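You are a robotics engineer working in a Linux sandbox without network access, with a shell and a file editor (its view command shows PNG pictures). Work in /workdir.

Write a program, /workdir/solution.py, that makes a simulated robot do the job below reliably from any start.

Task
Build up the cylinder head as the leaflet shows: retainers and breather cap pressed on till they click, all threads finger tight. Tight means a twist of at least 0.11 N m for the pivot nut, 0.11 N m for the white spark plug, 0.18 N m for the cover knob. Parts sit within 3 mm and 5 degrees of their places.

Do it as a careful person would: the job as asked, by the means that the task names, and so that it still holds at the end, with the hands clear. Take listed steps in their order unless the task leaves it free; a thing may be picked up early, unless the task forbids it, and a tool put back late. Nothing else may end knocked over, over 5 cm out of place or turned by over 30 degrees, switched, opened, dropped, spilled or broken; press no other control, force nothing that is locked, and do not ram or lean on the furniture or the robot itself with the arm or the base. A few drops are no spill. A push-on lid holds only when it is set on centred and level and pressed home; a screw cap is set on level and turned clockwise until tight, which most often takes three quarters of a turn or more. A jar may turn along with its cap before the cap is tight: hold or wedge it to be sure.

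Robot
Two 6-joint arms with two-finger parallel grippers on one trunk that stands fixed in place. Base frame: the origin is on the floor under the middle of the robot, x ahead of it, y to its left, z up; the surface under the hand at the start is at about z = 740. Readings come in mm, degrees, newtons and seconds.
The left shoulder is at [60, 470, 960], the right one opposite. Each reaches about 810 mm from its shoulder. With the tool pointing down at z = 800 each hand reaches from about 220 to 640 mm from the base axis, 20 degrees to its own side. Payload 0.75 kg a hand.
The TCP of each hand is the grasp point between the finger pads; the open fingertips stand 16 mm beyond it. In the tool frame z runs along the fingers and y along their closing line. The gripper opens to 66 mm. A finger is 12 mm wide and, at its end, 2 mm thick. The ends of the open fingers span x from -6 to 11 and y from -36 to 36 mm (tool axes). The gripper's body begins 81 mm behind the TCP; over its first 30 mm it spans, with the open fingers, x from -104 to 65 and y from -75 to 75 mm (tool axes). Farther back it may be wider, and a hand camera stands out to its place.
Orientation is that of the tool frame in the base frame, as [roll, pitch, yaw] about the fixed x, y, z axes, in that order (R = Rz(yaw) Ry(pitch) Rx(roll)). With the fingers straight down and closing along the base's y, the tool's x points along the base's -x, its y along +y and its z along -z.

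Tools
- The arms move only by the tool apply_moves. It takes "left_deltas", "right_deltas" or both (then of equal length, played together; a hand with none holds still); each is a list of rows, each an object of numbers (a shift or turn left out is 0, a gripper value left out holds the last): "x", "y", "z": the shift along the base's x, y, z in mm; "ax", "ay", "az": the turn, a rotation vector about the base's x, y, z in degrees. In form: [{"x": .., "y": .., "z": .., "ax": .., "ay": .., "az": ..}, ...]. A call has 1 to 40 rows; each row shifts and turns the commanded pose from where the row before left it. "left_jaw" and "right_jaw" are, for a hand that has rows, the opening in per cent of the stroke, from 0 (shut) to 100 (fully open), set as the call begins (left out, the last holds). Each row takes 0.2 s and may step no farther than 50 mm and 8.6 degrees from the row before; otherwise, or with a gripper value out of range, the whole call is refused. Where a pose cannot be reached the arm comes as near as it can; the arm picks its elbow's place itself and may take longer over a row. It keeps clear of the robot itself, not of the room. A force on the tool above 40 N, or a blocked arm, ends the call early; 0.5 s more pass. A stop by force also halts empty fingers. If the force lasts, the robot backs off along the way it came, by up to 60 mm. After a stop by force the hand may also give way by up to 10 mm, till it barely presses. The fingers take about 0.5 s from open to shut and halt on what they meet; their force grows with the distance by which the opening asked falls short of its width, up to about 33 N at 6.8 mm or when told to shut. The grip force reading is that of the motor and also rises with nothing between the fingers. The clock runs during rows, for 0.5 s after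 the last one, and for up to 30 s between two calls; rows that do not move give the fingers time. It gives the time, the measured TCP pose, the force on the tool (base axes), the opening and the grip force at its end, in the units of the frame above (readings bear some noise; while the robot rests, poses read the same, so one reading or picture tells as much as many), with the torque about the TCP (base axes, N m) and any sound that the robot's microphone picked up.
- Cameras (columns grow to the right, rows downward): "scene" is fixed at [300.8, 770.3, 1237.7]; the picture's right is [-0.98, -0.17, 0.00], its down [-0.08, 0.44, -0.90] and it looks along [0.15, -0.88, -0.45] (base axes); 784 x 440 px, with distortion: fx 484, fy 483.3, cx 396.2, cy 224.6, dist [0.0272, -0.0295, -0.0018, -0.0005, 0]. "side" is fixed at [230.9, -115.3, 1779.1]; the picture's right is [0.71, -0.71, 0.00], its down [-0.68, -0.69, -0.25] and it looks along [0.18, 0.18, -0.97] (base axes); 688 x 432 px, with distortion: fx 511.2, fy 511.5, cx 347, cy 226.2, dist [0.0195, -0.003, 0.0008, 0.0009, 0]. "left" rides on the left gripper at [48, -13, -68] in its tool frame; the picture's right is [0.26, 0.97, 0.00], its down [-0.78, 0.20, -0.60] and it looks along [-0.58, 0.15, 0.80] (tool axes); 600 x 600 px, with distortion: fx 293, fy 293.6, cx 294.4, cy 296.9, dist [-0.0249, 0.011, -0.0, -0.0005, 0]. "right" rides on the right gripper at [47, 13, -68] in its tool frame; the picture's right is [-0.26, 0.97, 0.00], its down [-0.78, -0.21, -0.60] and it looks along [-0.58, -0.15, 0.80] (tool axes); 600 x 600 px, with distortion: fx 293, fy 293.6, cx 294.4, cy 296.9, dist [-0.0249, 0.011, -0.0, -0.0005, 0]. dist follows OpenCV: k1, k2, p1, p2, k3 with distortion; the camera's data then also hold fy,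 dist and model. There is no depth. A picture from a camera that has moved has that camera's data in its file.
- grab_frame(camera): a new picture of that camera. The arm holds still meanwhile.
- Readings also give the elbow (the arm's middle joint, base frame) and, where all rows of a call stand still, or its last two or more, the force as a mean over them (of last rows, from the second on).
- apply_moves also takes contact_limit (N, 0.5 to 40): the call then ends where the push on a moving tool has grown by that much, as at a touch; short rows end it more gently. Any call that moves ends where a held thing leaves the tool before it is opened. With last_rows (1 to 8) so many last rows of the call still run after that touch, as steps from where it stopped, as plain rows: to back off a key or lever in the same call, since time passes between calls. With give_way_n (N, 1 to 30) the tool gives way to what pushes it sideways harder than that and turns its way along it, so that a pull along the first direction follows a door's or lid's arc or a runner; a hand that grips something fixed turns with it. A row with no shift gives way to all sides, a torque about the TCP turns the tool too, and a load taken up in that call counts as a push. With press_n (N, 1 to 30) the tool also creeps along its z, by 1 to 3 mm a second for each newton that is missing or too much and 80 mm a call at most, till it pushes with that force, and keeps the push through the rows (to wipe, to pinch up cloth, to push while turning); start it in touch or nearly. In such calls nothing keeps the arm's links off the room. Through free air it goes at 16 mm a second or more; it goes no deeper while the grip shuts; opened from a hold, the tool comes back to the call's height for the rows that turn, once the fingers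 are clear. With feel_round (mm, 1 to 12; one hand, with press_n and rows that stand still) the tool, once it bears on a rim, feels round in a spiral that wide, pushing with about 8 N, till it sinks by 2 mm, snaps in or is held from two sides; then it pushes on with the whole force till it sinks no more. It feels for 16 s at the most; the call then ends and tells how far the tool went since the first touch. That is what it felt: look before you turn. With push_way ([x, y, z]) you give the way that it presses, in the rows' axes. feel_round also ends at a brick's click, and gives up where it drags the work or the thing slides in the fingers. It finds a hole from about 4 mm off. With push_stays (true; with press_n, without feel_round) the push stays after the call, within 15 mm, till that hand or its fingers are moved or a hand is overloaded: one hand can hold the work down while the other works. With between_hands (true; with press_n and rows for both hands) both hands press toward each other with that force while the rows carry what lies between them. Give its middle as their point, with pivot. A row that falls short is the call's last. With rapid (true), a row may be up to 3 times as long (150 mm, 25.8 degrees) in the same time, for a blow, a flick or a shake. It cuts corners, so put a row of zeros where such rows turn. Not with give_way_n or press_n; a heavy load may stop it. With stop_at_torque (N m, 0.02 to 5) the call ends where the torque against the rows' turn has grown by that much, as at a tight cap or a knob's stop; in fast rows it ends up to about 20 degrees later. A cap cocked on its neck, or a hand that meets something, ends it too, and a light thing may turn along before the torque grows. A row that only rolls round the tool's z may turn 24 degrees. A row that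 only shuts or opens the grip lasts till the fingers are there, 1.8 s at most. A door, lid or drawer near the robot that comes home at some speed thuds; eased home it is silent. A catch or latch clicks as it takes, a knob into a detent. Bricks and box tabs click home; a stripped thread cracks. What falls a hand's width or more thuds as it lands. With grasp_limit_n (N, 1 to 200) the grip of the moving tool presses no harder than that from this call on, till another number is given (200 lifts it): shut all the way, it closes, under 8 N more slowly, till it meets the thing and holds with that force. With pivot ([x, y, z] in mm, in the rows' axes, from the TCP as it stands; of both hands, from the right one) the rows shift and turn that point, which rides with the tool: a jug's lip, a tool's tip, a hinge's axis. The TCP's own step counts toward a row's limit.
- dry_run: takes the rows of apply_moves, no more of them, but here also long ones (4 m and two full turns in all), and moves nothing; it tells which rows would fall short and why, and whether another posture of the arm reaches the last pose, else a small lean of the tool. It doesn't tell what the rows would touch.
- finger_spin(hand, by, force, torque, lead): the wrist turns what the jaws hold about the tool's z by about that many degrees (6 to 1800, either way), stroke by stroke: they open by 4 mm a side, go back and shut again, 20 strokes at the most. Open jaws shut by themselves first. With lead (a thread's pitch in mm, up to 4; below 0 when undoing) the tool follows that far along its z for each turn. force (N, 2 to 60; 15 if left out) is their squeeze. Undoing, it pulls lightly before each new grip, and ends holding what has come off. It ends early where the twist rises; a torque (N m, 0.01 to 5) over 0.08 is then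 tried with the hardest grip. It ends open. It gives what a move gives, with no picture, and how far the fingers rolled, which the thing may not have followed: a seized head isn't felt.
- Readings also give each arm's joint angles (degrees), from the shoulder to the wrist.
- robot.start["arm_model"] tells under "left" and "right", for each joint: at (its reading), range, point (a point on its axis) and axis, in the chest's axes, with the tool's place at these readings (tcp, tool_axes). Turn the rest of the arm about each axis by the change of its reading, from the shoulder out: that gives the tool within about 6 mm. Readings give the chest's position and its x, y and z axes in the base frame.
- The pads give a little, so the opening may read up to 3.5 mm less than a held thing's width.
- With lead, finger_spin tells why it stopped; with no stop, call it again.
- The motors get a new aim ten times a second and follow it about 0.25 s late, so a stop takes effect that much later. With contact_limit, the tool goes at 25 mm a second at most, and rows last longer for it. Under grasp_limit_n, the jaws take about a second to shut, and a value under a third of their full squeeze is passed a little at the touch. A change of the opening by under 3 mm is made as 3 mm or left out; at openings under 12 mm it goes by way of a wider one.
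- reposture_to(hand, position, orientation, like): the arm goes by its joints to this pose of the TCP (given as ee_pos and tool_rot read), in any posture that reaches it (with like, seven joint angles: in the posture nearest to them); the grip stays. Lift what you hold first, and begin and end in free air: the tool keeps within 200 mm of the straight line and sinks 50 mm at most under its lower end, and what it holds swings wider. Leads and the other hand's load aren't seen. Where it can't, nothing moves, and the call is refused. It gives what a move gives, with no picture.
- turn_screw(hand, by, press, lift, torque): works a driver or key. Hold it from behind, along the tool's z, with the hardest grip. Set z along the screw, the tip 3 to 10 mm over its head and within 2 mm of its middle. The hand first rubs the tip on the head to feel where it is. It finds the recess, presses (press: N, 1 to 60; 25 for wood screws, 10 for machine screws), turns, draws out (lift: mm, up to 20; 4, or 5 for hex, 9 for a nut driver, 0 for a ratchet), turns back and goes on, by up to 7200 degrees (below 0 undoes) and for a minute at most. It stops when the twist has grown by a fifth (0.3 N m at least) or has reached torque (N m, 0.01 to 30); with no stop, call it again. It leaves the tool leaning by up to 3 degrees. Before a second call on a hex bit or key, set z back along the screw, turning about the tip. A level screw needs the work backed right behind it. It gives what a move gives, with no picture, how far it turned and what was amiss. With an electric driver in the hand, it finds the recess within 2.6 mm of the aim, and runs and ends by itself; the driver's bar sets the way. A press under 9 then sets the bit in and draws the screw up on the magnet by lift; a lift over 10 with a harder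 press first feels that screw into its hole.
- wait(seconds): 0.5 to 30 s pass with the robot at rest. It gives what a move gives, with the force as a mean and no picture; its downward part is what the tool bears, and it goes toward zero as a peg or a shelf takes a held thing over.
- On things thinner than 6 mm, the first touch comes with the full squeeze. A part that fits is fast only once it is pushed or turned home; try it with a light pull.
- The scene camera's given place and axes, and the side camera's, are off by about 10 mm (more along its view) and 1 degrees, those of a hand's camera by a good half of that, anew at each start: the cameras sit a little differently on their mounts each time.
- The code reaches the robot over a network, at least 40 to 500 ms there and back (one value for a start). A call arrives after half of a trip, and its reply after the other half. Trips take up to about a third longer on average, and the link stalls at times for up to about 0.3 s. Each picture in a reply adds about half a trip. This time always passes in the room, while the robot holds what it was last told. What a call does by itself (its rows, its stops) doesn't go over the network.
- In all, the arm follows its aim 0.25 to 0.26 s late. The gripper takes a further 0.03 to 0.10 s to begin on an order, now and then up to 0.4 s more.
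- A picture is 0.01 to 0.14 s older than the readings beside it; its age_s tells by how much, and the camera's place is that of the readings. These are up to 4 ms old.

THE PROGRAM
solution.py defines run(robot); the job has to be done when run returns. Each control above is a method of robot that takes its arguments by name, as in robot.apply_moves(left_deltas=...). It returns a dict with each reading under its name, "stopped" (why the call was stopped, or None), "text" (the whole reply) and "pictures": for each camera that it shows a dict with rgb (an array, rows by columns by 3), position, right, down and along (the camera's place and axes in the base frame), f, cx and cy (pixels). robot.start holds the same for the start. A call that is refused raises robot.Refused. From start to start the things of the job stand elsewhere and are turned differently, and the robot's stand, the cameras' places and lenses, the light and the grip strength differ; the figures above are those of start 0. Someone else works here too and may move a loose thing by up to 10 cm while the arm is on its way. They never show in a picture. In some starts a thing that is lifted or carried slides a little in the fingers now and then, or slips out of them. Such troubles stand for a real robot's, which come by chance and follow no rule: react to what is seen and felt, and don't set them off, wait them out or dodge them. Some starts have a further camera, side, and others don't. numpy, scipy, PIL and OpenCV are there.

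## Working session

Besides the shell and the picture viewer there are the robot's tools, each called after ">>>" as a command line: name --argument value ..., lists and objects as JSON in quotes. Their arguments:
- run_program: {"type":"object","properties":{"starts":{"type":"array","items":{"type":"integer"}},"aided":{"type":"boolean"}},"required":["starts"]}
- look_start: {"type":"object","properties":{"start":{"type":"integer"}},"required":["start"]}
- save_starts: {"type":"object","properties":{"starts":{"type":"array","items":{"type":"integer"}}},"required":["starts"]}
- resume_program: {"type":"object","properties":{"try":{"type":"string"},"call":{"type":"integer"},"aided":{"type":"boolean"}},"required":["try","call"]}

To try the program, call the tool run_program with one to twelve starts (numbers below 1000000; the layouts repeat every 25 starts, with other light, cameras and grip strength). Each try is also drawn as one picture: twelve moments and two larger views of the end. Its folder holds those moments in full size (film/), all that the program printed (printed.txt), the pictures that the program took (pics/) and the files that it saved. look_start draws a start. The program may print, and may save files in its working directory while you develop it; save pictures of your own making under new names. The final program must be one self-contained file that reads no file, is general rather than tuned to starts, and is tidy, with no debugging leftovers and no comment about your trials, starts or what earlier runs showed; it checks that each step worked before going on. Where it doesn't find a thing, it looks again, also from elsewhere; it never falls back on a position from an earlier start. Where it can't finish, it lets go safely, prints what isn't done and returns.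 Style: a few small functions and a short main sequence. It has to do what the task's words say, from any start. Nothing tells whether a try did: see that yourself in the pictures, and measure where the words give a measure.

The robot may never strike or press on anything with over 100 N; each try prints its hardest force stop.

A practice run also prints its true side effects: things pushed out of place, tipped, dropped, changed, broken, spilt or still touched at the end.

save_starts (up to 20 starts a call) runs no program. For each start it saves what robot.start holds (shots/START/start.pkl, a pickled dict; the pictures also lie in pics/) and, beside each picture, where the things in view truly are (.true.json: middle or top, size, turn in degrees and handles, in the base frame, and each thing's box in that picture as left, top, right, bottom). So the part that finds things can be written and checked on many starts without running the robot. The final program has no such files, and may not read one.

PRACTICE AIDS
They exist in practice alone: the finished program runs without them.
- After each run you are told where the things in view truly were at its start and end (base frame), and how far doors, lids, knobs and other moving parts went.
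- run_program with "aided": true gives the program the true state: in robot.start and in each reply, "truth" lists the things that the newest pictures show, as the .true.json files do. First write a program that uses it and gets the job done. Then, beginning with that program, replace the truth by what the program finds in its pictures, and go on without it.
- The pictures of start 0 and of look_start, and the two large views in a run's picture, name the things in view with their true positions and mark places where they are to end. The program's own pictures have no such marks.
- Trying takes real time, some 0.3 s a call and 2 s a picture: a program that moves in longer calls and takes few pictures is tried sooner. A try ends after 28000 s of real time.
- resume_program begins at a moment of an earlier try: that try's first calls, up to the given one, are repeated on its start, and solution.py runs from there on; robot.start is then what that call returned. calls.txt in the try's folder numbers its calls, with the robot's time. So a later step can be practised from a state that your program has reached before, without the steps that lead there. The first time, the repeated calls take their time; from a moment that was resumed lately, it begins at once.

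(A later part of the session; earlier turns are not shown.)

>>> run_program --starts '[200,202,205,207,210,212,215,217,220,223]' --aided false

```text
start 200: the program ran to its end; ended at 2266 s after 1380 calls; force stops 0; side effects: none; picture: runs/033_start200/film.png
truly, at the start (base frame, mm): valve spring middle [377.0, 51.0, 761.0], turned 42.0 degrees; push rod middle [585.0, 150.0, 797.0], turned -90.0 degrees; rocker arm middle [531.0, 201.0, 757.0], turned 89.0 degrees; valve spring middle [347.0, -70.0, 761.0], turned -115.0 degrees; push rod middle [585.0, 200.0, 797.0], turned -90.0 degrees; rocker arm middle [489.0, 112.0, 757.0], turned 104.0 degrees; cork gasket middle [430.0, -165.0, 760.0], turned -90.0 degrees; rocker cover middle [414.0, -323.0, 783.0], turned -71.0 degrees; spring retainer middle [525.0, 166.0, 754.0], turned 105.0 degrees; pivot nut middle [433.0, 325.0, 757.0], turned 11.0 degrees; spring retainer middle [622.0, 161.0, 754.0], turned 93.0 degrees; pivot nut middle [336.0, 242.0, 757.0], turned -148.0 degrees; white spark plug middle [636.0, -130.0, 761.0], turned 70.0 degrees; cover knob middle [545.0, -220.0, 759.0], turned -65.0 degrees; breather cap middle [625.0, -234.0, 759.0], turned -119.0 degrees; cylinder head middle [505.0, 0.0, 824.0], turned -90.0 degrees
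truly, at the end (base frame, mm): valve spring middle [472.0, 39.0, 857.0], turned 83.0 degrees; push rod middle [519.0, 41.0, 835.0], turned -135.0 degrees; rocker arm middle [499.0, 1.0, 885.0], turned -90.0 degrees; valve spring middle [474.0, -1.0, 857.0], turned -94.0 degrees; push rod middle [520.0, 2.0, 835.0], turned 133.0 degrees; rocker arm middle [496.0, 41.0, 885.0], turned -87.0 degrees; cork gasket middle [495.0, 20.0, 850.0], turned -87.0 degrees; rocker cover middle [495.0, 20.0, 885.0], turned -87.0 degrees; spring retainer middle [474.0, -1.0, 872.0], turned 65.0 degrees; pivot nut middle [495.0, 40.0, 895.0], turned 57.0 degrees; spring retainer middle [473.0, 39.0, 872.0], turned 69.0 degrees; pivot nut middle [496.0, 0.0, 895.0], turned -80.0 degrees; white spark plug middle [424.0, 17.0, 870.0], turned 17.0 degrees; cover knob middle [496.0, 20.0, 898.0], turned -160.0 degrees; breather cap middle [523.0, 22.0, 920.0], turned 89.0 degrees
rocker arm: no hand can take the rocker arm
rocker arm: the rocker arm does not sit right
The head is built up.

start 202: the program ran to its end; ended at 1470 s after 812 calls; force stops 0; side effects: none; picture: runs/033_start202/film.png
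truly, at the start (base frame, mm): valve spring middle [291.0, -74.0, 761.0], turned -88.0 degrees; push rod middle [535.0, -50.0, 797.0], turned -90.0 degrees; rocker arm middle [308.0, -217.0, 757.0], turned 149.0 degrees; valve spring middle [330.0, 0.0, 761.0], turned -90.0 degrees; push rod middle [535.0, 0.0, 797.0], turned -90.0 degrees; rocker arm middle [485.0, 1.0, 757.0], turned 177.0 degrees; cork gasket middle [380.0, -365.0, 760.0], turned -90.0 degrees; rocker cover middle [473.0, -508.0, 783.0], turned -73.0 degrees; spring retainer middle [437.0, -49.0, 754.0], turned 28.0 degrees; pivot nut middle [328.0, 151.0, 757.0], turned 143.0 degrees; spring retainer middle [439.0, -90.0, 754.0], turned -21.0 degrees; pivot nut middle [362.0, 159.0, 757.0], turned -85.0 degrees; white spark plug middle [597.0, -358.0, 750.0], turned -14.0 degrees; cover knob middle [590.0, -274.0, 755.0], turned -8.0 degrees; breather cap middle [580.0, -147.0, 759.0], turned -73.0 degrees; cylinder head middle [455.0, -200.0, 824.0], turned -90.0 degrees
truly, at the end (base frame, mm): valve spring middle [451.0, -180.0, 857.0], turned -119.0 degrees; push rod middle [497.0, -180.0, 835.0], turned -108.0 degrees; rocker arm middle [475.0, -181.0, 885.0], turned -90.0 degrees; valve spring middle [451.0, -220.0, 857.0], turned -107.0 degrees; push rod middle [497.0, -221.0, 835.0], turned -115.0 degrees; rocker arm middle [475.0, -220.0, 885.0], turned -90.0 degrees; cork gasket middle [473.0, -200.0, 850.0], turned 90.0 degrees; rocker cover middle [473.0, -201.0, 885.0], turned -90.0 degrees; spring retainer middle [451.0, -180.0, 872.0], turned -1.0 degrees; pivot nut middle [473.0, -180.0, 895.0], turned 83.0 degrees; spring retainer middle [451.0, -220.0, 872.0], turned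 -97.0 degrees; pivot nut middle [473.0, -220.0, 895.0], turned -96.0 degrees; white spark plug middle [401.0, -200.0, 870.0], turned 29.0 degrees; cover knob middle [473.0, -200.0, 898.0], turned -81.0 degrees; breather cap middle [501.0, -201.0, 920.0], turned -48.0 degrees; cylinder head middle [455.0, -200.0, 824.0], turned -90.0 degrees
rocker arm: the rocker arm does not lie as was thought
pivot nut: the pivot nut does not lie as was thought
The head is built up.

start 205: the program ran to its end; ended at 1372 s after 835 calls; force stops 0; side effects: none; picture: runs/033_start205/film.png
truly, at the start (base frame, mm): valve spring middle [294.0, -51.0, 761.0], turned -25.0 degrees; push rod middle [535.0, 0.0, 797.0], turned -90.0 degrees; rocker arm middle [408.0, -35.0, 757.0], turned -64.0 degrees; valve spring middle [407.0, 13.0, 761.0], turned 41.0 degrees; push rod middle [535.0, 50.0, 797.0], turned -90.0 degrees; rocker arm middle [503.0, 31.0, 757.0], turned -169.0 degrees; cork gasket middle [380.0, -315.0, 760.0], turned -90.0 degrees; rocker cover middle [486.0, -468.0, 783.0], turned -97.0 degrees; spring retainer middle [294.0, -180.0, 754.0], turned -38.0 degrees; pivot nut middle [418.0, 123.0, 757.0], turned -176.0 degrees; spring retainer middle [370.0, 69.0, 754.0], turned 6.0 degrees; pivot nut middle [403.0, 156.0, 757.0], turned 140.0 degrees; white spark plug middle [608.0, -311.0, 750.0], turned -25.0 degrees; cover knob middle [570.0, -155.0, 753.0], turned 123.0 degrees; breather cap middle [499.0, -318.0, 759.0], turned 45.0 degrees; cylinder head middle [455.0, -150.0, 824.0], turned -90.0 degrees
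truly, at the end (base frame, mm): valve spring middle [451.0, -130.0, 857.0], turned -75.0 degrees; push rod middle [497.0, -130.0, 835.0], turned -134.0 degrees; rocker arm middle [475.0, -130.0, 885.0], turned -90.0 degrees; valve spring middle [451.0, -170.0, 857.0], turned 32.0 degrees; push rod middle [497.0, -170.0, 835.0], turned -65.0 degrees; rocker arm middle [475.0, -170.0, 885.0], turned -89.0 degrees; cork gasket middle [473.0, -150.0, 850.0], turned 90.0 degrees; rocker cover middle [473.0, -150.0, 885.0], turned -90.0 degrees; spring retainer middle [451.0, -130.0, 872.0], turned -50.0 degrees; pivot nut middle [473.0, -170.0, 895.0], turned 97.0 degrees; spring retainer middle [451.0, -170.0, 872.0], turned -38.0 degrees; pivot nut middle [473.0, -130.0, 895.0], turned 158.0 degrees; white spark plug middle [401.0, -150.0, 870.0], turned 177.0 degrees; cover knob middle [473.0, -150.0, 898.0], turned -157.0 degrees; breather cap middle [501.0, -150.0, 920.0], turned 145.0 degrees; cylinder head middle [455.0, -150.0, 824.0], turned -90.0 degrees
The head is built up.

start 207: the program ran to its end; ended at 1968 s after 1069 calls; force stops 0; side effects: none; picture: runs/033_start207/film.png
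truly, at the start (base frame, mm): valve spring middle [294.0, -28.0, 761.0], turned 38.0 degrees; push rod middle [535.0, 50.0, 797.0], turned -90.0 degrees; rocker arm middle [493.0, 75.0, 757.0], turned 168.0 degrees; valve spring middle [447.0, 46.0, 761.0], turned -151.0 degrees; push rod middle [535.0, 100.0, 797.0], turned -90.0 degrees; rocker arm middle [289.0, 103.0, 757.0], turned -167.0 degrees; cork gasket middle [380.0, -265.0, 760.0], turned -90.0 degrees; rocker cover middle [549.0, -433.0, 782.0], turned -178.0 degrees; spring retainer middle [400.0, 24.0, 754.0], turned 31.0 degrees; pivot nut middle [356.0, 198.0, 757.0], turned -72.0 degrees; spring retainer middle [433.0, 93.0, 754.0], turned -66.0 degrees; pivot nut middle [370.0, 257.0, 757.0], turned 8.0 degrees; white spark plug middle [534.0, -214.0, 761.0], turned 77.0 degrees; cover knob middle [628.0, -143.0, 749.0], turned -146.0 degrees; breather cap middle [603.0, -240.0, 749.0], turned -64.0 degrees; cylinder head middle [455.0, -100.0, 824.0], turned -90.0 degrees
truly, at the end (base frame, mm): valve spring middle [449.0, -120.0, 857.0], turned 29.0 degrees; rocker arm middle [472.0, -120.0, 885.0], turned -90.0 degrees; valve spring middle [449.0, -80.0, 857.0], turned 152.0 degrees; push rod middle [494.0, -120.0, 835.0], turned -13.0 degrees; rocker arm middle [472.0, -80.0, 885.0], turned -93.0 degrees; cork gasket middle [470.0, -100.0, 850.0], turned -91.0 degrees; rocker cover middle [470.0, -100.0, 885.0], turned -90.0 degrees; spring retainer middle [448.0, -80.0, 872.0], turned 60.0 degrees; pivot nut middle [470.0, -80.0, 895.0], turned -33.0 degrees; spring retainer middle [448.0, -120.0, 872.0], turned -96.0 degrees; pivot nut middle [470.0, -120.0, 895.0], turned 82.0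 degrees; white spark plug middle [398.0, -100.0, 870.0], turned 30.0 degrees; cover knob middle [470.0, -100.0, 898.0], turned 163.0 degrees; breather cap middle [498.0, -100.0, 920.0], turned -59.0 degrees; cylinder head middle [452.0, -100.0, 824.0], turned -90.0 degrees; engine job board middle [423.0, -101.0, 760.0], turned -90.0 degrees
valve spring: the valve spring does not lie as was thought
rocker arm: the rocker arm does not lie as was thought
pivot nut: stopped in row 4 (left hand): the held thing left the tool; the commanded pose is now the measured one
gasket: the gasket does not sit right
cover knob: the cover knob does not lie as was thought
The head is built up.

start 210: the program ran to its end; ended at 2821 s after 1430 calls; force stops 1, the hardest at 40 N; side effects: none; picture: runs/033_start210/film.png
truly, at the start (base frame, mm): valve spring middle [348.0, 126.0, 761.0], turned -17.0 degrees; push rod middle [535.0, 100.0, 797.0], turned -90.0 degrees; rocker arm middle [322.0, -48.0, 757.0], turned -141.0 degrees; valve spring middle [574.0, 94.0, 761.0], turned 75.0 degrees; push rod middle [535.0, 150.0, 797.0], turned -90.0 degrees; rocker arm middle [447.0, 169.0, 757.0], turned -149.0 degrees; cork gasket middle [380.0, -215.0, 760.0], turned -90.0 degrees; rocker cover middle [431.0, -381.0, 783.0], turned 127.0 degrees; spring retainer middle [455.0, 82.0, 754.0], turned 50.0 degrees; pivot nut middle [303.0, 291.0, 757.0], turned -61.0 degrees; spring retainer middle [308.0, -139.0, 754.0], turned 18.0 degrees; pivot nut middle [345.0, 240.0, 757.0], turned 163.0 degrees; white spark plug middle [696.0, -319.0, 750.0], turned 59.0 degrees; cover knob middle [635.0, -28.0, 749.0], turned -165.0 degrees; breather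 cap middle [457.0, -184.0, 759.0], turned -96.0 degrees; cylinder head middle [455.0, -50.0, 824.0], turned -90.0 degrees
truly, at the end (base frame, mm): valve spring middle [422.0, -46.0, 857.0], turned -41.0 degrees; push rod middle [468.0, -45.0, 835.0], turned -69.0 degrees; rocker arm middle [446.0, -45.0, 885.0], turned -90.0 degrees; valve spring middle [423.0, -86.0, 857.0], turned 40.0 degrees; push rod middle [468.0, -85.0, 835.0], turned -45.0 degrees; rocker arm middle [447.0, -85.0, 885.0], turned -95.0 degrees; cork gasket middle [449.0, -77.0, 880.0], turned -55.0 degrees; rocker cover middle [407.0, -399.0, 783.0], turned 128.0 degrees; spring retainer middle [422.0, -46.0, 872.0], turned 68.0 degrees; pivot nut middle [445.0, -85.0, 895.0], turned -20.0 degrees; spring retainer middle [423.0, -86.0, 872.0], turned -42.0 degrees; pivot nut middle [444.0, -46.0, 895.0], turned -143.0 degrees; white spark plug middle [372.0, -67.0, 870.0], turned -60.0 degrees; cover knob middle [635.0, -28.0, 749.0], turned -165.0 degrees; breather cap middle [431.0, -189.0, 760.0], turned 85.0 degrees; cylinder head middle [426.0, -66.0, 824.0], turned -89.0 degrees
valve spring: the valve spring does not show in the fingers
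pivot nut: stopped in row 5 (left hand): the held thing left the tool; the commanded pose is now the measured one
gasket: the gasket does not go in
gasket: the gasket can't be put there as it is held
gasket: the gasket can't be put there as it is held
gasket: stopped in row 4 (right hand): the force on the tool passed its limit at 40 N (the readings are from after the stop); the commanded pose is now the measured one
gasket: stopped in row 5 (right hand): the held thing left the tool; the commanded pose is now the measured one
gasket: the gasket is not to be seen
gasket: the fingers do not get round the gasket
gasket: the fingers do not get round the gasket
gasket: the fingers do not get round the gasket
gasket: the fingers do not get round the gasket
gasket: the gasket can't be put there as it is held
gasket: the gasket can't be put there as it is held
gasket: the gasket can't be put there as it is held
gasket: the gasket is not to be seen
gasket: the gasket is not to be seen
gasket: the gasket is not to be seen
gasket: the gasket is not to be seen
gasket: the gasket is not to be seen
gasket: the gasket does not lie as was thought
Not done: gasket, rocker cover, cover knob, breather cap

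start 212: the program ran to its end; ended at 1458 s after 911 calls; force stops 0; side effects: none; picture: runs/033_start212/film.png
truly, at the start (base frame, mm): valve spring middle [326.0, -32.0, 761.0], turned -94.0 degrees; push rod middle [535.0, 0.0, 797.0], turned -90.0 degrees; rocker arm middle [459.0, 0.0, 757.0], turned -90.0 degrees; valve spring middle [330.0, 50.0, 761.0], turned -90.0 degrees; push rod middle [535.0, 50.0, 797.0], turned -90.0 degrees; rocker arm middle [473.0, 48.0, 757.0], turned -84.0 degrees; cork gasket middle [380.0, -315.0, 760.0], turned -90.0 degrees; rocker cover middle [575.0, -450.0, 783.0], turned 33.0 degrees; spring retainer middle [331.0, -192.0, 754.0], turned 111.0 degrees; pivot nut middle [488.0, 124.0, 757.0], turned -161.0 degrees; spring retainer middle [393.0, -19.0, 754.0], turned -163.0 degrees; pivot nut middle [304.0, 153.0, 757.0], turned -18.0 degrees; white spark plug middle [579.0, -330.0, 761.0], turned 165.0 degrees; cover knob middle [632.0, -127.0, 749.0], turned 154.0 degrees; breather cap middle [576.0, -292.0, 759.0], turned 36.0 degrees; cylinder head middle [455.0, -150.0, 824.0], turned -90.0 degrees
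truly, at the end (base frame, mm): valve spring middle [451.0, -169.0, 857.0], turned -111.0 degrees; push rod middle [497.0, -130.0, 835.0], turned -133.0 degrees; rocker arm middle [475.0, -170.0, 885.0], turned -90.0 degrees; valve spring middle [451.0, -130.0, 857.0], turned -125.0 degrees; push rod middle [497.0, -170.0, 835.0], turned -32.0 degrees; rocker arm middle [475.0, -130.0, 885.0], turned -90.0 degrees; cork gasket middle [473.0, -150.0, 850.0], turned -90.0 degrees; rocker cover middle [473.0, -150.0, 885.0], turned -90.0 degrees; pivot nut middle [473.0, -170.0, 895.0], turned 126.0 degrees; spring retainer middle [451.0, -170.0, 872.0], turned 151.0 degrees; pivot nut middle [473.0, -130.0, 895.0], turned -66.0 degrees; white spark plug middle [401.0, -150.0, 870.0], turned 30.0 degrees; cover knob middle [473.0, -150.0, 898.0], turned 129.0 degrees; breather cap middle [501.0, -150.0, 921.0], turned -74.0 degrees; cylinder head middle [455.0, -150.0, 824.0], turned -90.0 degrees; engine job board middle [425.0, -150.0, 760.0], turned -90.0 degrees
gasket: the gasket does not sit right
cover knob: the fingers did not close on the cover knob
The head is built up.

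start 215: the program ran to its end; ended at 2796 s after 1436 calls; force stops 0; side effects: none; picture: runs/033_start215/film.png
truly, at the start (base frame, mm): valve spring middle [318.0, 44.0, 761.0], turned 153.0 degrees; push rod middle [535.0, 100.0, 797.0], turned -90.0 degrees; rocker arm middle [412.0, 144.0, 757.0], turned 0.0 degrees; valve spring middle [307.0, -30.0, 761.0], turned 28.0 degrees; push rod middle [535.0, 150.0, 797.0], turned -90.0 degrees; rocker arm middle [585.0, 148.0, 756.0], turned 107.0 degrees; cork gasket middle [380.0, -215.0, 760.0], turned -90.0 degrees; rocker cover middle [529.0, -374.0, 783.0], turned -64.0 degrees; spring retainer middle [354.0, 162.0, 754.0], turned 37.0 degrees; pivot nut middle [336.0, 220.0, 757.0], turned 111.0 degrees; spring retainer middle [423.0, 59.0, 754.0], turned -59.0 degrees; pivot nut middle [530.0, 266.0, 757.0], turned 135.0 degrees; white spark plug middle [453.0, -171.0, 761.0], turned -4.0 degrees; cover knob middle [586.0, -43.0, 755.0], turned 18.0 degrees; breather cap middle [602.0, 21.0, 749.0], turned 55.0 degrees; cylinder head middle [455.0, -50.0, 824.0], turned -90.0 degrees
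truly, at the end (base frame, mm): valve spring middle [406.0, -72.0, 857.0], turned 128.0 degrees; push rod middle [454.0, -35.0, 835.0], turned -82.0 degrees; rocker arm middle [431.0, -34.0, 885.0], turned -96.0 degrees; valve spring middle [408.0, -32.0, 857.0], turned 11.0 degrees; push rod middle [452.0, -75.0, 835.0], turned -60.0 degrees; rocker arm middle [430.0, -73.0, 885.0], turned -95.0 degrees; cork gasket middle [428.0, -53.0, 850.0], turned -93.0 degrees; rocker cover middle [429.0, -53.0, 885.0], turned -93.0 degrees; spring retainer middle [408.0, -32.0, 872.0], turned -12.0 degrees; pivot nut middle [430.0, -33.0, 895.0], turned -180.0 degrees; white spark plug middle [357.0, -49.0, 870.0], turned 87.0 degrees; cover knob middle [428.0, -53.0, 898.0], turned 51.0 degrees; breather cap middle [457.0, -55.0, 920.0], turned -129.0 degrees; cylinder head middle [410.0, -52.0, 824.0], turned -93.0 degrees
rocker arm: the rocker arm does not lie as was thought
rocker arm: the rocker arm does not sit right
rocker arm: the rocker arm does not sit right
rocker arm: the rocker arm is not under the hand
pivot nut: the fingers have slid off
gasket: the gasket does not sit right
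The head is built up.

start 217: the program ran to its end; ended at 1508 s after 970 calls; force stops 0; side effects: none; picture: runs/033_start217/film.png
truly, at the start (base frame, mm): valve spring middle [317.0, 266.0, 761.0], turned 71.0 degrees; push rod middle [485.0, 250.0, 797.0], turned -90.0 degrees; rocker arm middle [382.0, 233.0, 757.0], turned 158.0 degrees; valve spring middle [554.0, 256.0, 749.0], turned -88.0 degrees; push rod middle [485.0, 300.0, 797.0], turned -90.0 degrees; rocker arm middle [535.0, 311.0, 755.0], turned 58.0 degrees; cork gasket middle [330.0, -65.0, 760.0], turned -90.0 degrees; rocker cover middle [324.0, -201.0, 783.0], turned -24.0 degrees; spring retainer middle [338.0, 215.0, 754.0], turned 174.0 degrees; pivot nut middle [446.0, 386.0, 757.0], turned -108.0 degrees; spring retainer middle [510.0, 191.0, 754.0], turned 73.0 degrees; pivot nut middle [498.0, 376.0, 757.0], turned -77.0 degrees; white spark plug middle [523.0, -50.0, 761.0], turned -179.0 degrees; cover knob middle [417.0, -82.0, 765.0], turned -110.0 degrees; breather cap middle [548.0, -13.0, 749.0], turned -12.0 degrees; cylinder head middle [405.0, 100.0, 824.0], turned -90.0 degrees
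truly, at the end (base frame, mm): valve spring middle [398.0, 122.0, 857.0], turned 104.0 degrees; push rod middle [445.0, 122.0, 835.0], turned -92.0 degrees; rocker arm middle [422.0, 122.0, 885.0], turned -90.0 degrees; valve spring middle [398.0, 82.0, 857.0], turned 119.0 degrees; push rod middle [444.0, 82.0, 835.0], turned -109.0 degrees; rocker arm middle [422.0, 82.0, 885.0], turned -87.0 degrees; cork gasket middle [420.0, 102.0, 850.0], turned -90.0 degrees; rocker cover middle [420.0, 102.0, 885.0], turned -90.0 degrees; spring retainer middle [398.0, 82.0, 872.0], turned -95.0 degrees; pivot nut middle [420.0, 82.0, 895.0], turned -170.0 degrees; spring retainer middle [398.0, 122.0, 872.0], turned 165.0 degrees; pivot nut middle [420.0, 122.0, 895.0], turned -129.0 degrees; white spark plug middle [348.0, 102.0, 870.0], turned 166.0 degrees; cover knob middle [420.0, 102.0, 898.0], turned -128.0 degrees; breather cap middle [448.0, 102.0, 920.0], turned 59.0 degrees; blue t-shirt middle [626.0, -416.0, 790.0], its own corners (two of the hem, then the upper outer ends) [[669.0, -317.0, 746.0], [651.0, -349.0, 745.0], [587.0, -319.0, 774.0], [601.0, -320.0, 748.0]], the middle of its top edge [605.0, -475.0, 822.0], 12% lying open
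valve spring: the valve spring does not lie as was thought
valve spring: the valve spring does not lie as was thought
valve spring: the fingers did not close on the valve spring
The head is built up.

start 220: the program ran to its end; ended at 2245 s after 1060 calls; force stops 0; side effects: none; picture: runs/033_start220/film.png
truly, at the start (base frame, mm): valve spring middle [340.0, -113.0, 761.0], turned 81.0 degrees; push rod middle [535.0, -50.0, 797.0], turned -90.0 degrees; rocker arm middle [306.0, -197.0, 757.0], turned -8.0 degrees; valve spring middle [330.0, 0.0, 761.0], turned -90.0 degrees; push rod middle [535.0, 0.0, 797.0], turned -90.0 degrees; rocker arm middle [348.0, -192.0, 757.0], turned 11.0 degrees; cork gasket middle [380.0, -365.0, 760.0], turned -90.0 degrees; rocker cover middle [393.0, -489.0, 783.0], turned -104.0 degrees; spring retainer middle [470.0, -71.0, 754.0], turned -48.0 degrees; pivot nut middle [537.0, 70.0, 757.0], turned -40.0 degrees; spring retainer middle [417.0, -47.0, 754.0], turned 55.0 degrees; pivot nut middle [446.0, 53.0, 757.0], turned 61.0 degrees; white spark plug middle [611.0, -342.0, 751.0], turned -86.0 degrees; cover knob middle [632.0, -296.0, 749.0], turned -115.0 degrees; breather cap middle [499.0, -336.0, 760.0], turned -156.0 degrees; cylinder head middle [455.0, -200.0, 824.0], turned -90.0 degrees
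truly, at the end (base frame, mm): valve spring middle [451.0, -220.0, 857.0], turned 79.0 degrees; push rod middle [497.0, -180.0, 835.0], turned -116.0 degrees; rocker arm middle [475.0, -180.0, 885.0], turned -90.0 degrees; valve spring middle [451.0, -180.0, 857.0], turned -129.0 degrees; push rod middle [497.0, -220.0, 835.0], turned -134.0 degrees; rocker arm middle [475.0, -219.0, 885.0], turned -91.0 degrees; cork gasket middle [380.0, -365.0, 760.0], turned -90.0 degrees; rocker cover middle [393.0, -489.0, 783.0], turned -104.0 degrees; spring retainer middle [451.0, -180.0, 872.0], turned -79.0 degrees; pivot nut middle [473.0, -180.0, 895.0], turned -100.0 degrees; spring retainer middle [451.0, -220.0, 872.0], turned 27.0 degrees; pivot nut middle [473.0, -220.0, 895.0], turned 25.0 degrees; white spark plug middle [613.0, -342.0, 751.0], turned -86.0 degrees; cover knob middle [634.0, -296.0, 749.0], turned -157.0 degrees; breather cap middle [499.0, -336.0, 760.0], turned -156.0 degrees; cylinder head middle [455.0, -200.0, 824.0], turned -90.0 degrees
spark plug: the spark plug is not to be seen
spark plug: the spark plug is not to be seen
spark plug: the spark plug is not to be seen
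spark plug: the spark plug is not to be seen
spark plug: the spark plug does not lie as was thought
spark plug: the spark plug is not to be seen
spark plug: the spark plug is not to be seen
spark plug: the spark plug is not to be seen
spark plug: the spark plug is not to be seen
spark plug: the spark plug is not to be seen
spark plug: the spark plug is not to be seen
spark plug: the spark plug is not to be seen
spark plug: the spark plug is not to be seen
spark plug: the spark plug is not to be seen
spark plug: the spark plug is not to be seen
spark plug: the spark plug is not to be seen
spark plug: the spark plug is not to be seen
spark plug: the spark plug is not to be seen
spark plug: the spark plug does not lie as was thought
Not done: spark plug, gasket, rocker cover, cover knob, breather cap

start 223: the program ran to its end; ended at 1894 s after 1208 calls; force stops 0; side effects: none; picture: runs/033_start223/film.png
truly, at the start (base frame, mm): valve spring middle [307.0, 124.0, 761.0], turned 26.0 degrees; push rod middle [535.0, 200.0, 797.0], turned -90.0 degrees; rocker arm middle [459.0, 200.0, 757.0], turned -90.0 degrees; valve spring middle [401.0, 259.0, 761.0], turned 112.0 degrees; push rod middle [535.0, 250.0, 797.0], turned -90.0 degrees; rocker arm middle [597.0, 272.0, 749.0], turned -88.0 degrees; cork gasket middle [380.0, -115.0, 760.0], turned -90.0 degrees; rocker cover middle [341.0, -234.0, 783.0], turned 7.0 degrees; spring retainer middle [388.0, 162.0, 754.0], turned -105.0 degrees; pivot nut middle [352.0, 296.0, 757.0], turned -47.0 degrees; spring retainer middle [304.0, 10.0, 754.0], turned 31.0 degrees; pivot nut middle [362.0, 378.0, 757.0], turned -173.0 degrees; white spark plug middle [610.0, -175.0, 750.0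], turned -42.0 degrees; cover knob middle [477.0, -85.0, 759.0], turned 82.0 degrees; breather cap middle [574.0, 77.0, 759.0], turned -172.0 degrees; cylinder head middle [455.0, 50.0, 824.0], turned -90.0 degrees
truly, at the end (base frame, mm): valve spring middle [450.0, 71.0, 857.0], turned 67.0 degrees; rocker arm middle [474.0, 70.0, 885.0], turned -90.0 degrees; valve spring middle [450.0, 31.0, 857.0], turned 46.0 degrees; rocker arm middle [474.0, 30.0, 885.0], turned -91.0 degrees; cork gasket middle [472.0, 51.0, 850.0], turned -90.0 degrees; rocker cover middle [472.0, 50.0, 885.0], turned -90.0 degrees; spring retainer middle [450.0, 31.0, 872.0], turned -41.0 degrees; pivot nut middle [472.0, 31.0, 895.0], turned 171.0 degrees; spring retainer middle [451.0, 71.0, 872.0], turned 60.0 degrees; pivot nut middle [473.0, 71.0, 895.0], turned 41.0 degrees; white spark plug middle [401.0, 51.0, 870.0], turned -91.0 degrees; cover knob middle [473.0, 51.0, 898.0], turned 123.0 degrees; breather cap middle [500.0, 50.0, 920.0], turned 165.0 degrees; blue t-shirt middle [676.0, -467.0, 790.0], its own corners (two of the hem, then the upper outer ends) [[719.0, -368.0, 746.0], [700.0, -400.0, 745.0], [636.0, -370.0, 774.0], [651.0, -370.0, 748.0]], the middle of its top edge [655.0, -525.0, 822.0], 12% lying open; washing basket middle [670.0, -470.0, 785.0], turned 0.0 degrees
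rocker arm: the rocker arm does not lie as was thought
rocker arm: stopped in row 5 (left hand): the held thing left the tool; the commanded pose is now the measured one
cover knob: the fingers did not close on the cover knob
The head is built up.
```

View /workdir/runs/033_start220/film.png

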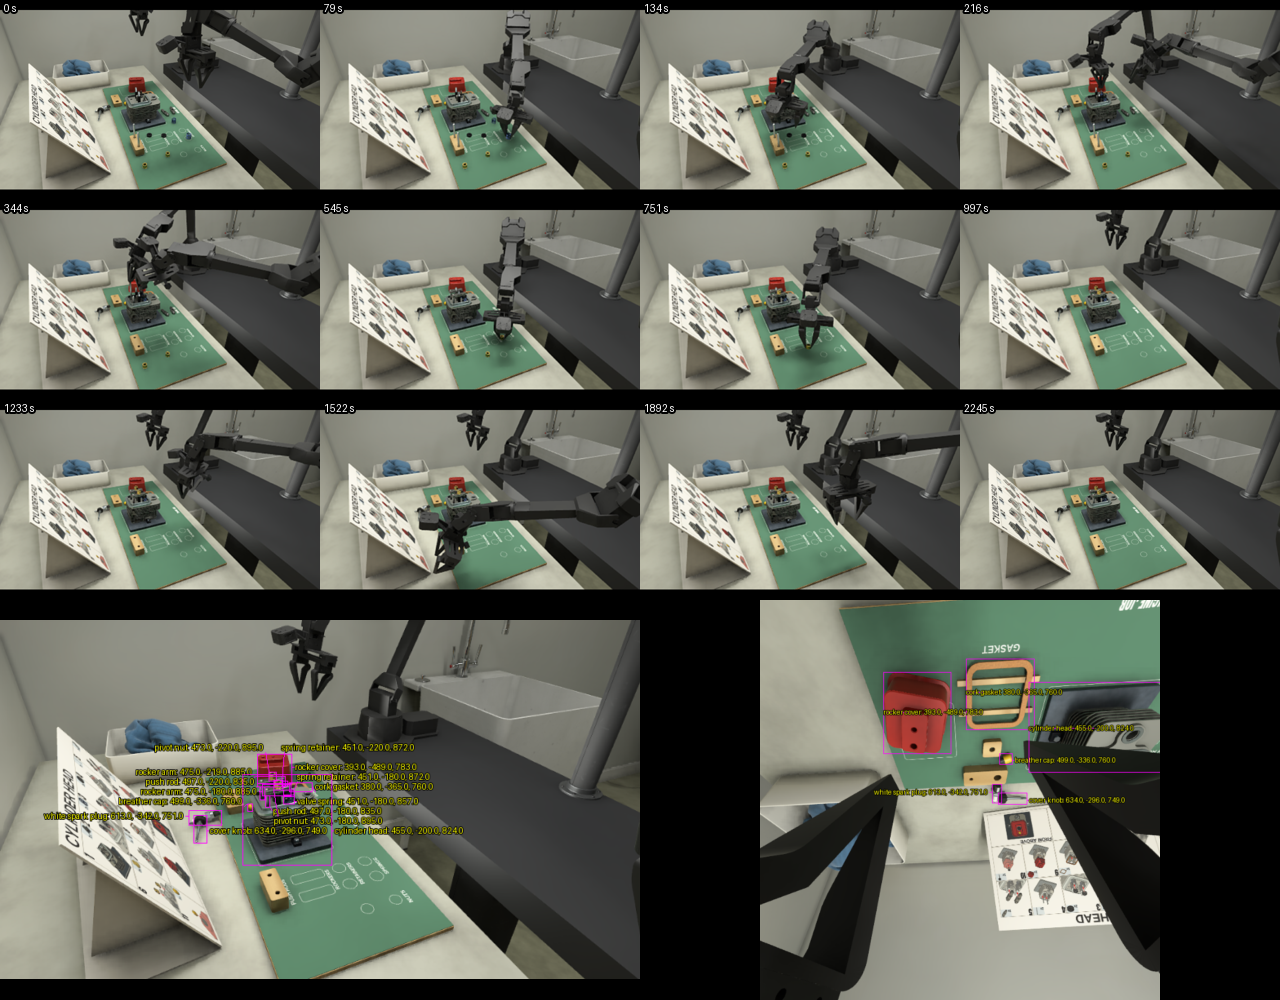

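```bash
cd /workdir; sed -n '/^def survey/,/^def gauge/p' src/job.py; sed -n '300,420p' src/find.py; ls runs/033_start220 runs/033_start220/pics | head -20; ls runs/033_start220/pics | wc -l; stat -c '%y %n' runs/033_start*/printed.txt
```

```text
def survey(team):
    pictures = team.view(SURVEY)
    team.scene.place_deck(*[arm.cal.base()[:3, 3] for arm in team.arms])
    team.scene.place_leaflet(pictures)
    team.scene.locate([part for part in team.scene.parts if not part.perched and not part.sure], pictures)
    note("survey", team)  # dev


def look_for(team, part):
    """Look at its seat or holder if it was lost there, round where it was last seen, and then everywhere."""
    middle = part.last_seen
    for perch in [part.seat(), part.holder] * (middle is not None):
        if perch is not None and norm((middle - perch[:3, 3])[:2]) < 25 and (pictures := team.circle(apply(perch, part.kind.middle), 170)):
            inspect(team.scene, part, perch, pictures)
    if middle is not None and part.pose is None:
        part.last_seen = middle
        team.scene.relocate(part, team.circle(np.r_[middle[:2], floor_height(middle)], 190), 150)
        part.sure = part.pose is not None and norm((part.middle() - middle)[:2]) < 60
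        note("search", team, part)  # dev
    if part.pose is None:
        survey(team)
    if part.pose is None:
        raise Setback("the " + part.kind.name + " is not to be seen")


def close_in(team, part):
    """Bring a hand over the part, see it from close by, and settle how to take it."""
    scene = team.scene
    for _ in range(4):
        plan = choose(team.arms, scene, part)
        note("plan", part, plan)  # dev
        arm, tool = plan.arm, plan.start @ plan.grasp.tool
        hover = arm.over(tool, HOVER, away(tool))
        wide = cramp(scene.relief(), arm.cal.tool(hover)[None], STROKE)[0] < 2.5
        team.use(arm).travel(hover, jaw=STROKE if wide else plan.grasp.gap)
        if not scene.confirm(part, arm.look(part)):
            raise Setback("the " + part.kind.name + " does not lie as was thought")
        note("confirm", part)  # dev
        start = part.kind.nearest(part.pose, plan.start)
        now = start @ plan.grasp.tool
        way = inv(tool) @ now
        if norm(way[:3, 3]) < 12 and norm(turn_vector(way)) < 15 and cheapest(arm, scene.relief(), now[None], plan.grasp.gap)[0] < plan.cost + 8:
            return plan._replace(start=start)
    raise Setback("it is unclear how the " + part.kind.name + " lies")


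def gauge(arm, afresh=False):
    if not leads:
        return []
    rows = [[lead[1] is kind for lead in leads] for kind in wanted]
    clashes = [np.isin(np.arange(len(leads)), pair) for pair in itertools.combinations(range(len(leads)), 2)
               if overlap(leads[pair[0]][1:], leads[pair[1]][1:])]
    limits = LinearConstraint(np.array(rows + clashes, float), 0, [*wanted.values()] + [1] * len(clashes))
    worth = [score * kind.size ** 0.25 for score, kind, _ in leads]
    chosen = milp(-np.array(worth), constraints=limits, integrality=1, bounds=(0, 1)).x > 0.5
    return sorted(itertools.compress(leads, chosen), key=lambda lead: -lead[0])


class Scene:
    """What stands where, as far as it is known."""

    GROUPS = [COVER], [GASKET], [SPRING, NUT, CAP], [KNOB, PLUG, ROCKER, RETAINER, ROD]
    LOOKALIKES = {NUT: CAP, RETAINER: KNOB}

    def __init__(self):
        self.fixtures, self.parts, self.refuted = fixtures(), parts_list(), []
        self.table, self.tub, self.deck, self.stand = TABLE, TUB, None, STAND * (1, 1.6, 1) + 170 * X
        self.home, self.leaflet_found = np.eye(4), False    # home: where the board stood at first

    @property
    def furniture(self):
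        return [faces(corners) for corners in (self.table, self.tub, self.deck)]

    @property
    def leaflet(self):
        return faces(self.stand)

    def place_deck(self, left, right):
        """The robot's deck lies under its shoulders."""
        self.deck = apply(pose((left + right) / 2, turn((bearing(left - right) - 90) * Z)), DECK)

    def follow(self, motion):
        """The board has made this motion; what touches the table has stayed behind."""
        back = inv(motion)
        self.home, self.refuted = back @ self.home, []
        self.table, self.tub, self.deck, self.stand = (apply(back, corners) for corners in (self.table, self.tub, self.deck, self.stand))
        for part in self.parts:
            if part.pose is not None and part.kind.lowest(part.pose) < 3 - BOARD_THICK:
                part.pose, part.sure = settled(part.kind, back @ part.pose), False

    def relief(self, *but):
        bodies = [body for part in self.parts if part not in but for body in part.bodies()]
        return Relief([*self.fixtures.bodies, *RIDGES, self.tub, self.deck, self.stand, *bodies])

    def part_solids(self, *but):
        return [solid for part in self.parts if part not in but for solid in part.solids()]

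    def screens(self, *but):
        return [*self.fixtures.solids, *map(faces, RIDGES), self.leaflet, *self.part_solids(*but)]

    def obstacles(self, *but):
        return self.screens(*but) + self.furniture

    def screen(self, picture, part):
        """Note in a picture all that may hide this part."""
        picture.blind = moved(picture.hands + self.screens(part), inv(picture.pose))

    def take_in(self, cover):
        """Once the cover is on, the cameras go by it, and what goes into it follows it."""
        self.fixtures, cover.fixture = fixtures(cover.bodies(), [apply(cover.pose, rim) for rim in cover.kind.rims]), True
        for part in self.parts[self.parts.index(cover) + 1:]:
            part.goal = pose((cover.pose @ inv(cover.goal) @ part.goal)[:3, 3])

    def place_leaflet(self, pictures):
        for picture in pictures:
            picture.blind = moved(picture.hands + self.fixtures.solids, inv(picture.pose))
            study(picture, self.fixtures.solids + self.furniture)
        found = find_leaflet(pictures)
        if found is not None:
            self.stand, self.leaflet_found = apply(found, STAND), True

    def leads(self, kind, pictures, places, least):
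        """Evidence, kind and pose for each place at which such a part may lie."""
        for place in places:
            score, frame = match(pictures, kind, place)
            middle = apply(frame, kind.middle)
            if score > 0 and (floor_height(middle) >= 0 or middle[0] > self.table[:, 0].min()):
                frame, share = decide(kind, frame, best_views(pictures, middle))
                doubts = sum(other is kind and norm(middle - where) < 15 for other, where in self.refuted)
                doubts += 2 * (depth_outside([faces(self.tub), self.leaflet][:1 + self.leaflet_found], apply(frame, kind.hull)).min() < -7)
                doubts += 9 * any(overlap((kind, frame), (part.kind, part.pose)) for part in self.parts if part.perched)
                note("lead", kind, frame, score, share)  # dev
                score = (score + 0.4 * (share - 0.7)) * 0.6 ** doubts
                if score > least:
                    yield score, kind, frame

    def locate(self, parts, pictures, middle=(20, 0), reach=(255, 450), hints=(), least=0.02):
        """Look for these parts in the pictures; one that isn't there is left without a pose."""
        for part in parts:
            part.lose()
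        for picture in pictures:
            study(picture, [*self.fixtures.solids, *self.furniture, self.leaflet])
            hide(picture, self.part_solids())
            self.screen(picture, None)
        for group in self.GROUPS:
            wanted, leads = Counter(part.kind for part in parts if part.kind in group), []
            for kind, count in wanted.items():
                places = sightings(pictures, kind, middle, reach)[:2 if hints else 4 + count]
                leads += self.leads(kind, pictures, [*hints, *places], least)
            for score, kind, frame in allot(leads, wanted):
                part = next(part for part in parts if part.kind is kind and part.pose is None)
                part.pose = kind.nearest(frame, np.eye(4)) if kind.sided else frame
                part.score = score  # dev
                for picture in pictures:
                    hide(picture, part.solids())

    def shows(self, part, picture, frame, share):
        """Whether a fit that found this share of the edges is borne out by the picture's colours and clearer edges."""
        study(picture, self.obstacles(part))
        like, shown = likeness(picture, part.kind, frame[None], 1)
        return share + 2 * like[0] / max(shown[0], 0.1) > 0.5

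    def refute(self, part):
        """What was taken for this part may be something else."""
        part.lose()
        self.refuted.append((part.kind, part.last_seen))

    def relocate(self, part, pictures, reach, hints=()):
runs/033_start220:
calls.txt
film
film.png
pics
printed.txt
solution.py

runs/033_start220/pics:
000_left.json
000_left.png
000_right.json
000_right.png
000_scene.json
000_scene.png
000_side.json
000_side.png
003_left.json
003_left.png
004_right.json
980
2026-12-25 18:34:51.126322452 +0000 runs/033_start200/printed.txt
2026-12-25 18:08:24.719436324 +0000 runs/033_start202/printed.txt
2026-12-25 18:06:30.779543957 +0000 runs/033_start205/printed.txt
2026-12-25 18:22:51.845438780 +0000 runs/033_start207/printed.txt
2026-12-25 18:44:35.452486762 +0000 runs/033_start210/printed.txt
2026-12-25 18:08:55.899468045 +0000 runs/033_start212/printed.txt
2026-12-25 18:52:48.986839305 +0000 runs/033_start215/printed.txt
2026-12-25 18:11:43.437425018 +0000 runs/033_start217/printed.txt
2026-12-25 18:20:05.674890456 +0000 runs/033_start220/printed.txt
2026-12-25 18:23:29.637520581 +0000 runs/033_start223/printed.txt
```

```bash
cd /workdir; sed -n '/^def gauge/,/^def press/p' src/job.py
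```

```text
def gauge(arm, afresh=False):
    """Look at how the held part sits in the fingers; gives the share of its edges that were found."""
    if arm.gap < EMPTY:
        raise Setback("the " + arm.held.kind.name + " has left the fingers")
    pictures, up, across = arm.looks(arm.held), away(arm.tool), arm.tool[:3, 1]
    axes, afresh = pose(apply(arm.tool, PAD), np.c_[np.cross(across, up), across, up]), afresh or len(pictures) > 1
    usual = min(arm.share, 0.7) if arm.held.kind.coiled else arm.share
    frame, share, slid = track(arm.held.kind, arm.tool @ arm.grasp, pictures, GRIP_PLAY * (1 if afresh else 0.4), GRIP_SLIP, usual, axes)
    arm.hold = inv(arm.tool) @ frame
    if afresh or slid:
        arm.grasp, arm.share = arm.hold, share
    note("gauge", arm, share, slid, len(pictures))  # dev
    return share


def descend(arm, part, grasp):
    """Steer the open fingers down round the part, and up again where they land on it; gives the pose that they aim at."""
    tool, height = part.pose @ grasp.tool, 18
    arm.move(arm.line(lifted(tool, height, away(tool))), jaw=grasp.gap)
    for patience in np.linspace(0.8, 2.2, 8):
        part.pose, share = refit(part.kind, part.pose, [arm.look(part)], (1.5, 1.5, 0.1, 1, 1, 3))
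        tool = part.pose @ grasp.tool
        miss = apply(lifted(tool, height, away(tool)) - arm.tool, PAD)
        note("near", part, share, miss)  # dev
        if share < 0.3:
            raise Setback("the " + part.kind.name + " is not under the hand")
        if not height and max(norm(miss[:2]) / 1.6, miss[2] / 1.3, -miss[2] / 1.9) < patience:
            return tool
        astray = norm(miss[:2]) > max(patience, 1) * (grasp.gap - grasp.width) / 4
        height = astray * (height or 10 * (miss[2] < -3))
        arm.move([arm.steer(lifted(tool, height, away(tool)))])
    raise Setback("the fingers do not get round the " + part.kind.name)


def take(part, plan):
    arm, grasp, part.pose = plan.arm, plan.grasp, plan.start
    tool = descend(arm, part, grasp)
    arm.grip(0)
    if not max(grasp.width - 4.5, EMPTY) < arm.gap < span(part.kind, grasp.hold[None], 2)[0] - 1:
        part.sure = False
        raise Setback("the fingers did not close on the " + part.kind.name)
    arm.grasp = arm.hold = pose((inv(arm.tool) @ tool)[:3, 3] * (1, 0, 1)) @ inv(grasp.hold)
    arm.held, arm.share, arm.ends, arm.tries = part, 0.75, plan.ends, 1
    arm.clicks = arm.mate.clicks = 0
    clearance, part.perched, part.sure = max(40, part.kind.clear * part.perched), False, False
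    arm.rise(clearance)
    if gauge(arm, afresh=True) < 0.35:
        raise Setback("the " + part.kind.name + " does not show in the fingers")
    arm.tries = 0


def best_end(arm, ends):
    """Where to let the part go, as it now sits in the fingers."""
    _, k = giving(arm, arm.scene.relief(arm.held), ends, inv(arm.hold), arm.gap)
    if k is None:
        raise Setback("the " + arm.held.kind.name + " can't be put there as it is held")
    return ends.poses[k]


def align(arm, target, within):
    """Steer the held part to a pose, or to a little over it, under the cameras' eyes; but not down against what stops it."""
    for n, patience in enumerate(np.linspace(1, 1.5, 6)):
        above = (arm.load - target)[2, 3]
        aim = lifted(target, above * (-2 < above < (4.5 if n < 2 else 99)))
        shift, spin = (aim - arm.load)[:3, 3], turn_vector(aim @ inv(arm.load))
        if max(norm(shift) / within, norm(spin / (1.6, 1.6, 1 if arm.held.kind is GASKET else 2))) < patience:
            return
        arm.reach(aim @ inv(arm.hold), arm.hold[:3, 3], 3)
        gauge(arm)


def lower(arm, rest, height, force=0, inside=False):
    """Go down till the held part is that high over its rest, steering its tip, or the fingers once that is inside; gives the height reached."""
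    kind = arm.held.kind
    shift = np.r_[(rest - arm.load)[:2, 3], kind.lowest(rest) + height - kind.lowest(arm.load)]
    tool, spot = (lifted(rest, height) @ inv(arm.hold), PAD) if inside else (pose(shift) @ arm.tool, arm.hold[:3, 3])
    arm.reach(tool, spot, 2, pace=0.3, push=arm.lean_on(-force * Z, spot), learn=0)
    gauge(arm)
    note("lower", height, force, kind.lowest(arm.load) - kind.lowest(rest))  # dev
    return kind.lowest(arm.load) - kind.lowest(rest)


def let_go(arm, opening):
    arm.relax()
    arm.held.pose = arm.load
    arm.grip(max(arm.gap + opening, 13))
    arm.held = None
    arm.rise(45)


def set_aside(arm, ends):
    part, end = arm.held, best_end(arm, ends)
    arm.travel(arm.over(end @ inv(arm.hold), 45))
    gauge(arm)
    align(arm, lifted(end, 8), 4)
    lower(arm, end, -1)
    let_go(arm, 14)
    part.pose, part.detours = settled(part.kind, part.pose), part.detours + 1
    note("aside", part)  # dev


def bites(arm):
    """Give the held nut a short turn under a light push; tells whether it then stands a pull."""
    arm.relax()
    push, path = arm.lean_on(-4 * Z, PAD), arm.through([about(arm.load[:3, 3], -degrees * Z) @ arm.tool for degrees in (15, 30, 45)])
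    arm.move(path + push, learn=0)
    arm.relax()
    before = arm.tool
    arm.move([arm.q], pace=0.5, push=arm.lean_on(7 * Z, PAD), learn=0)
    note("bites", arm, apply(arm.tool - before, PAD))  # dev
    return apply(arm.tool - before, PAD)[2] < 2.5


def enters(arm, rest, enough):
    """Lower the held part in stages, pushing a little where it sticks; tells whether it has entered and come that near to its rest."""
    kind, force, before = arm.held.kind, 0, np.inf
    mouth = max(kind.ledge - kind.loose - 1.5, 1.2)
    height = lower(arm, rest, max(mouth - 3, -1.5))
    if kind is NUT:
        return norm((arm.load - rest)[:2, 3]) < 2 and bites(arm)
    while height > 1.2 and arm.clicks < 1 and angle(arm.load[:3, 2], rest[:3, 2]) < 15:
        stuck = height > min(before - 1.5, mouth)
        force += 2.5 * stuck
        if force > 8 or (norm((arm.load - rest)[:2, 3]) > 1.2 if height > mouth else stuck and height < 0.7 * kind.drop):
            break
        before, height = height, lower(arm, rest, height - 1 if height > mouth else max(height - 18, 0), force, height <= mouth)
    aside = norm(apply(arm.load - rest, kind.slender * (mouth - height) * Z)[:2])
    return arm.clicks > 0 or (height < min(mouth, enough) and aside < 3 + 3 * kind.slender)


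def watch(arm, rest):
    """Have the idle arm watch the other's load go in, where it can; coils show too poorly from the side."""
    arm.mate.held.pose = arm.mate.load
    tool = None if arm.mate.held.kind.coiled else outlook(arm, rest)
    note("watch", arm, tool, rest)  # dev
    if tool is not None:
        arm.wake()
        arm.travel(arm.joints(tool), jaw=STROKE)


def insert(arm):
    """Bring the held part into its place; where it catches, lift it and try again, at last a little to one side."""
    kind, ends = arm.held.kind, arm.ends
    rest, entry = best_end(arm, ends), kind.ledge - kind.loose + 3.5
    arm.travel(arm.over(rest @ inv(arm.hold), ends.lift))
    watch(arm.mate, rest)
    arm.share = 1
    gauge(arm)
    if kind.clear > kind.ledge + 5:
        align(arm, lifted(rest, kind.clear - kind.loose), 1.8)
    for n, peck in enumerate(PECKS @ turn(45 * (arm.tries - 1) * Z) * (0.5 + 0.5 * arm.tries)):
        align(arm, pose(peck) @ lifted(rest, entry), 0.7)
        if enters(arm, pose(peck) @ rest, 15 if kind.drop > 4 or n > 1 else 3.5):
            if kind is GASKET:      # hook its far side on the lip, so that the near one clears it
                arm.reach(lifted(rest @ pose(6 * X), -3.2) @ inv(arm.hold), pace=0.3, learn=0)
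                note("hook", arm, arm.load[:3, 3])  # dev
            return
        note("caught", arm, arm.load[:3, 3])  # dev
        room = entry + 2 - (arm.load - rest)[2, 3]
        if room < 1.5 and n:     # it is the hand that is held up
            break
        arm.rise(max(room, 1))
        gauge(arm, afresh=True)
    arm.held.balked += (arm.hold[:3, 2],)
    raise Setback("the " + kind.name + " does not go in")


def inspect(scene, part, expected, pictures):
    """See whether a part that was let go sits where it should."""
    kind = part.kind
    for picture in pictures:
        scene.screen(picture, part)
    frame, share, _ = track(kind, expected, pictures, (0.5, 0.5, 2, 1.5, 1.5, 2), (4, 4, 8, 8, 8, 10), 1)
    way = frame - kind.nearest(part.seat(), frame)
    off = norm(apply(way, min(kind.ledge, 2 * kind.middle[2]) * Z)[:2])
    square = off < 4 if kind.turns > 2 else off < 2.6 and norm(way[:2, 0]) < 0.07
    part.pose, part.perched, part.placed = frame, True, square and np.abs(apply(way, kind.hull)[:, 2]).max() < kind.drop
    note("inspect", part, share)  # dev
    stray = frame - kind.nearest(expected, frame)
    adrift = kind.slender and (norm(apply(stray, kind.ledge * Z)[:2]) > 5 or stray[2, 3] < -2 * kind.drop)
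    if adrift or not any(scene.shows(part, picture, frame, share) for picture in pictures):
        part.lose()
    if part.placed and kind.turns > 2:
        part.pose = pose(part.seat()[:3, 3] + way[2, 3] * Z * bool(kind.click), turn(bearing(frame[:, 0]) * Z))
    part.done = part.placed and not kind.thread and not kind.click
    if part.placed and kind is COVER:
        scene.take_in(part)


def leave(team, arm):
    """Let the held part go in its place, and check on it; from several sides if it seems to sit wrong."""
    part, expected = arm.held, pose(arm.held.seat()[:3, 3], turn(bearing(arm.load[:, 0]) * Z))
    let_go(arm, 6)
    if part.kind.click and team.clicks() > 0:
        return part.settle_in()
    inspect(team.scene, part, expected, arm.looks(part))
    if part.pose is not None and not part.placed and (pictures := team.circle(part.middle(), 170)):
        inspect(team.scene, part, expected, pictures)
    if not part.placed:
        raise Setback("the " + part.kind.name + " does not sit right")


def regain(team, arm):
    """After a setback, see what has become of the held part; tells whether it is still to be carried."""
    part = arm.held
    arm.grip(0)
    part.pose = arm.load
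    way = (part.pose - part.seat())[:3, 3]
    if arm.gap < EMPTY:
        arm.held = None
        part.lose()
    elif norm(way) < 3:
        leave(team, arm)
    else:
        if norm(way[:2]) < 15:
            arm.rise(max(part.kind.clear + 5 - way[2], 1))
        arm.share = 1
        gauge(arm, afresh=True)
    return arm.held is not None


def deliver(team, part):
    """Bring the held part to where it is meant to go; if that fails time and again, set it down on the board."""
    arm = team.active
    arm.tries += 1
    if arm.tries > 1 and not regain(team, arm):
        return
    team.use(arm)
    if arm.tries > 2 + (part.kind is ROD):
        set_aside(arm, plain_ends(arm, team.scene) if arm.tries > 4 else aside_ends([arm], team.scene, part))
    elif arm.ends.final:
        insert(arm)
        leave(team, arm)
    else:
        set_aside(arm, arm.ends)


def guide(arm, tool, point, within, vertical=2):
    """Steer a point of the empty hand to its place under the camera's eye; gives the last picture."""
    for patience in np.linspace(1, 1.5, 5):
        picture = arm.look()
        miss = apply(tool - arm.tool, point)
        if max(norm(miss[:2]) / within, abs(miss[2]) / vertical) < patience:
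            break
        arm.move([arm.steer(tool, point, 1.5)])
    return picture


def straddle(team, arm, tool, gap, within=1.6):
    """Bring the open fingers down to a pose."""
    team.use(arm).travel(arm.over(tool, 40), jaw=gap)
    guide(arm, lifted(tool, 16), PAD, 2)
    guide(arm, tool, PAD, within)


def shove(team, gasket):
    """A gasket that has caught on the lip overhangs on its low side; push that in with the shut fingers."""
    way = turn(90 * round(bearing(gasket.pose[:, 2]) / 90) * Z) @ X
    spots = [gasket.goal[:3, 3] + 60 * way + aside * np.cross(Z, way) + 1.5 * Z for aside in (0, 26, -26)]
    tools = np.vstack([leaning(spun(pose(spot), 12), lean) for spot in spots for lean in range(-36, 37, 12)])
    arm, tool = approach(team.arms, team.scene.relief(), tools, 0, np.repeat((0, 4, 4), len(tools) // 3))
    if arm is None:
        raise Setback("no hand can push the gasket")
    straddle(team, arm, tool, 0)
    tips = apply(tool, finger_points(0)[:16])
    stride = (tips @ way).min() - (apply(gasket.goal, GASKET.hull) @ way).max()
    arm.reach(pose(-(stride + 3) * way) @ tool, pace=0.15, learn=0)
    note("shove", arm, way, stride)  # dev
    arm.reach(tool, learn=0)
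    arm.rise(45)
    gasket.lose()


def press(team, part):
```

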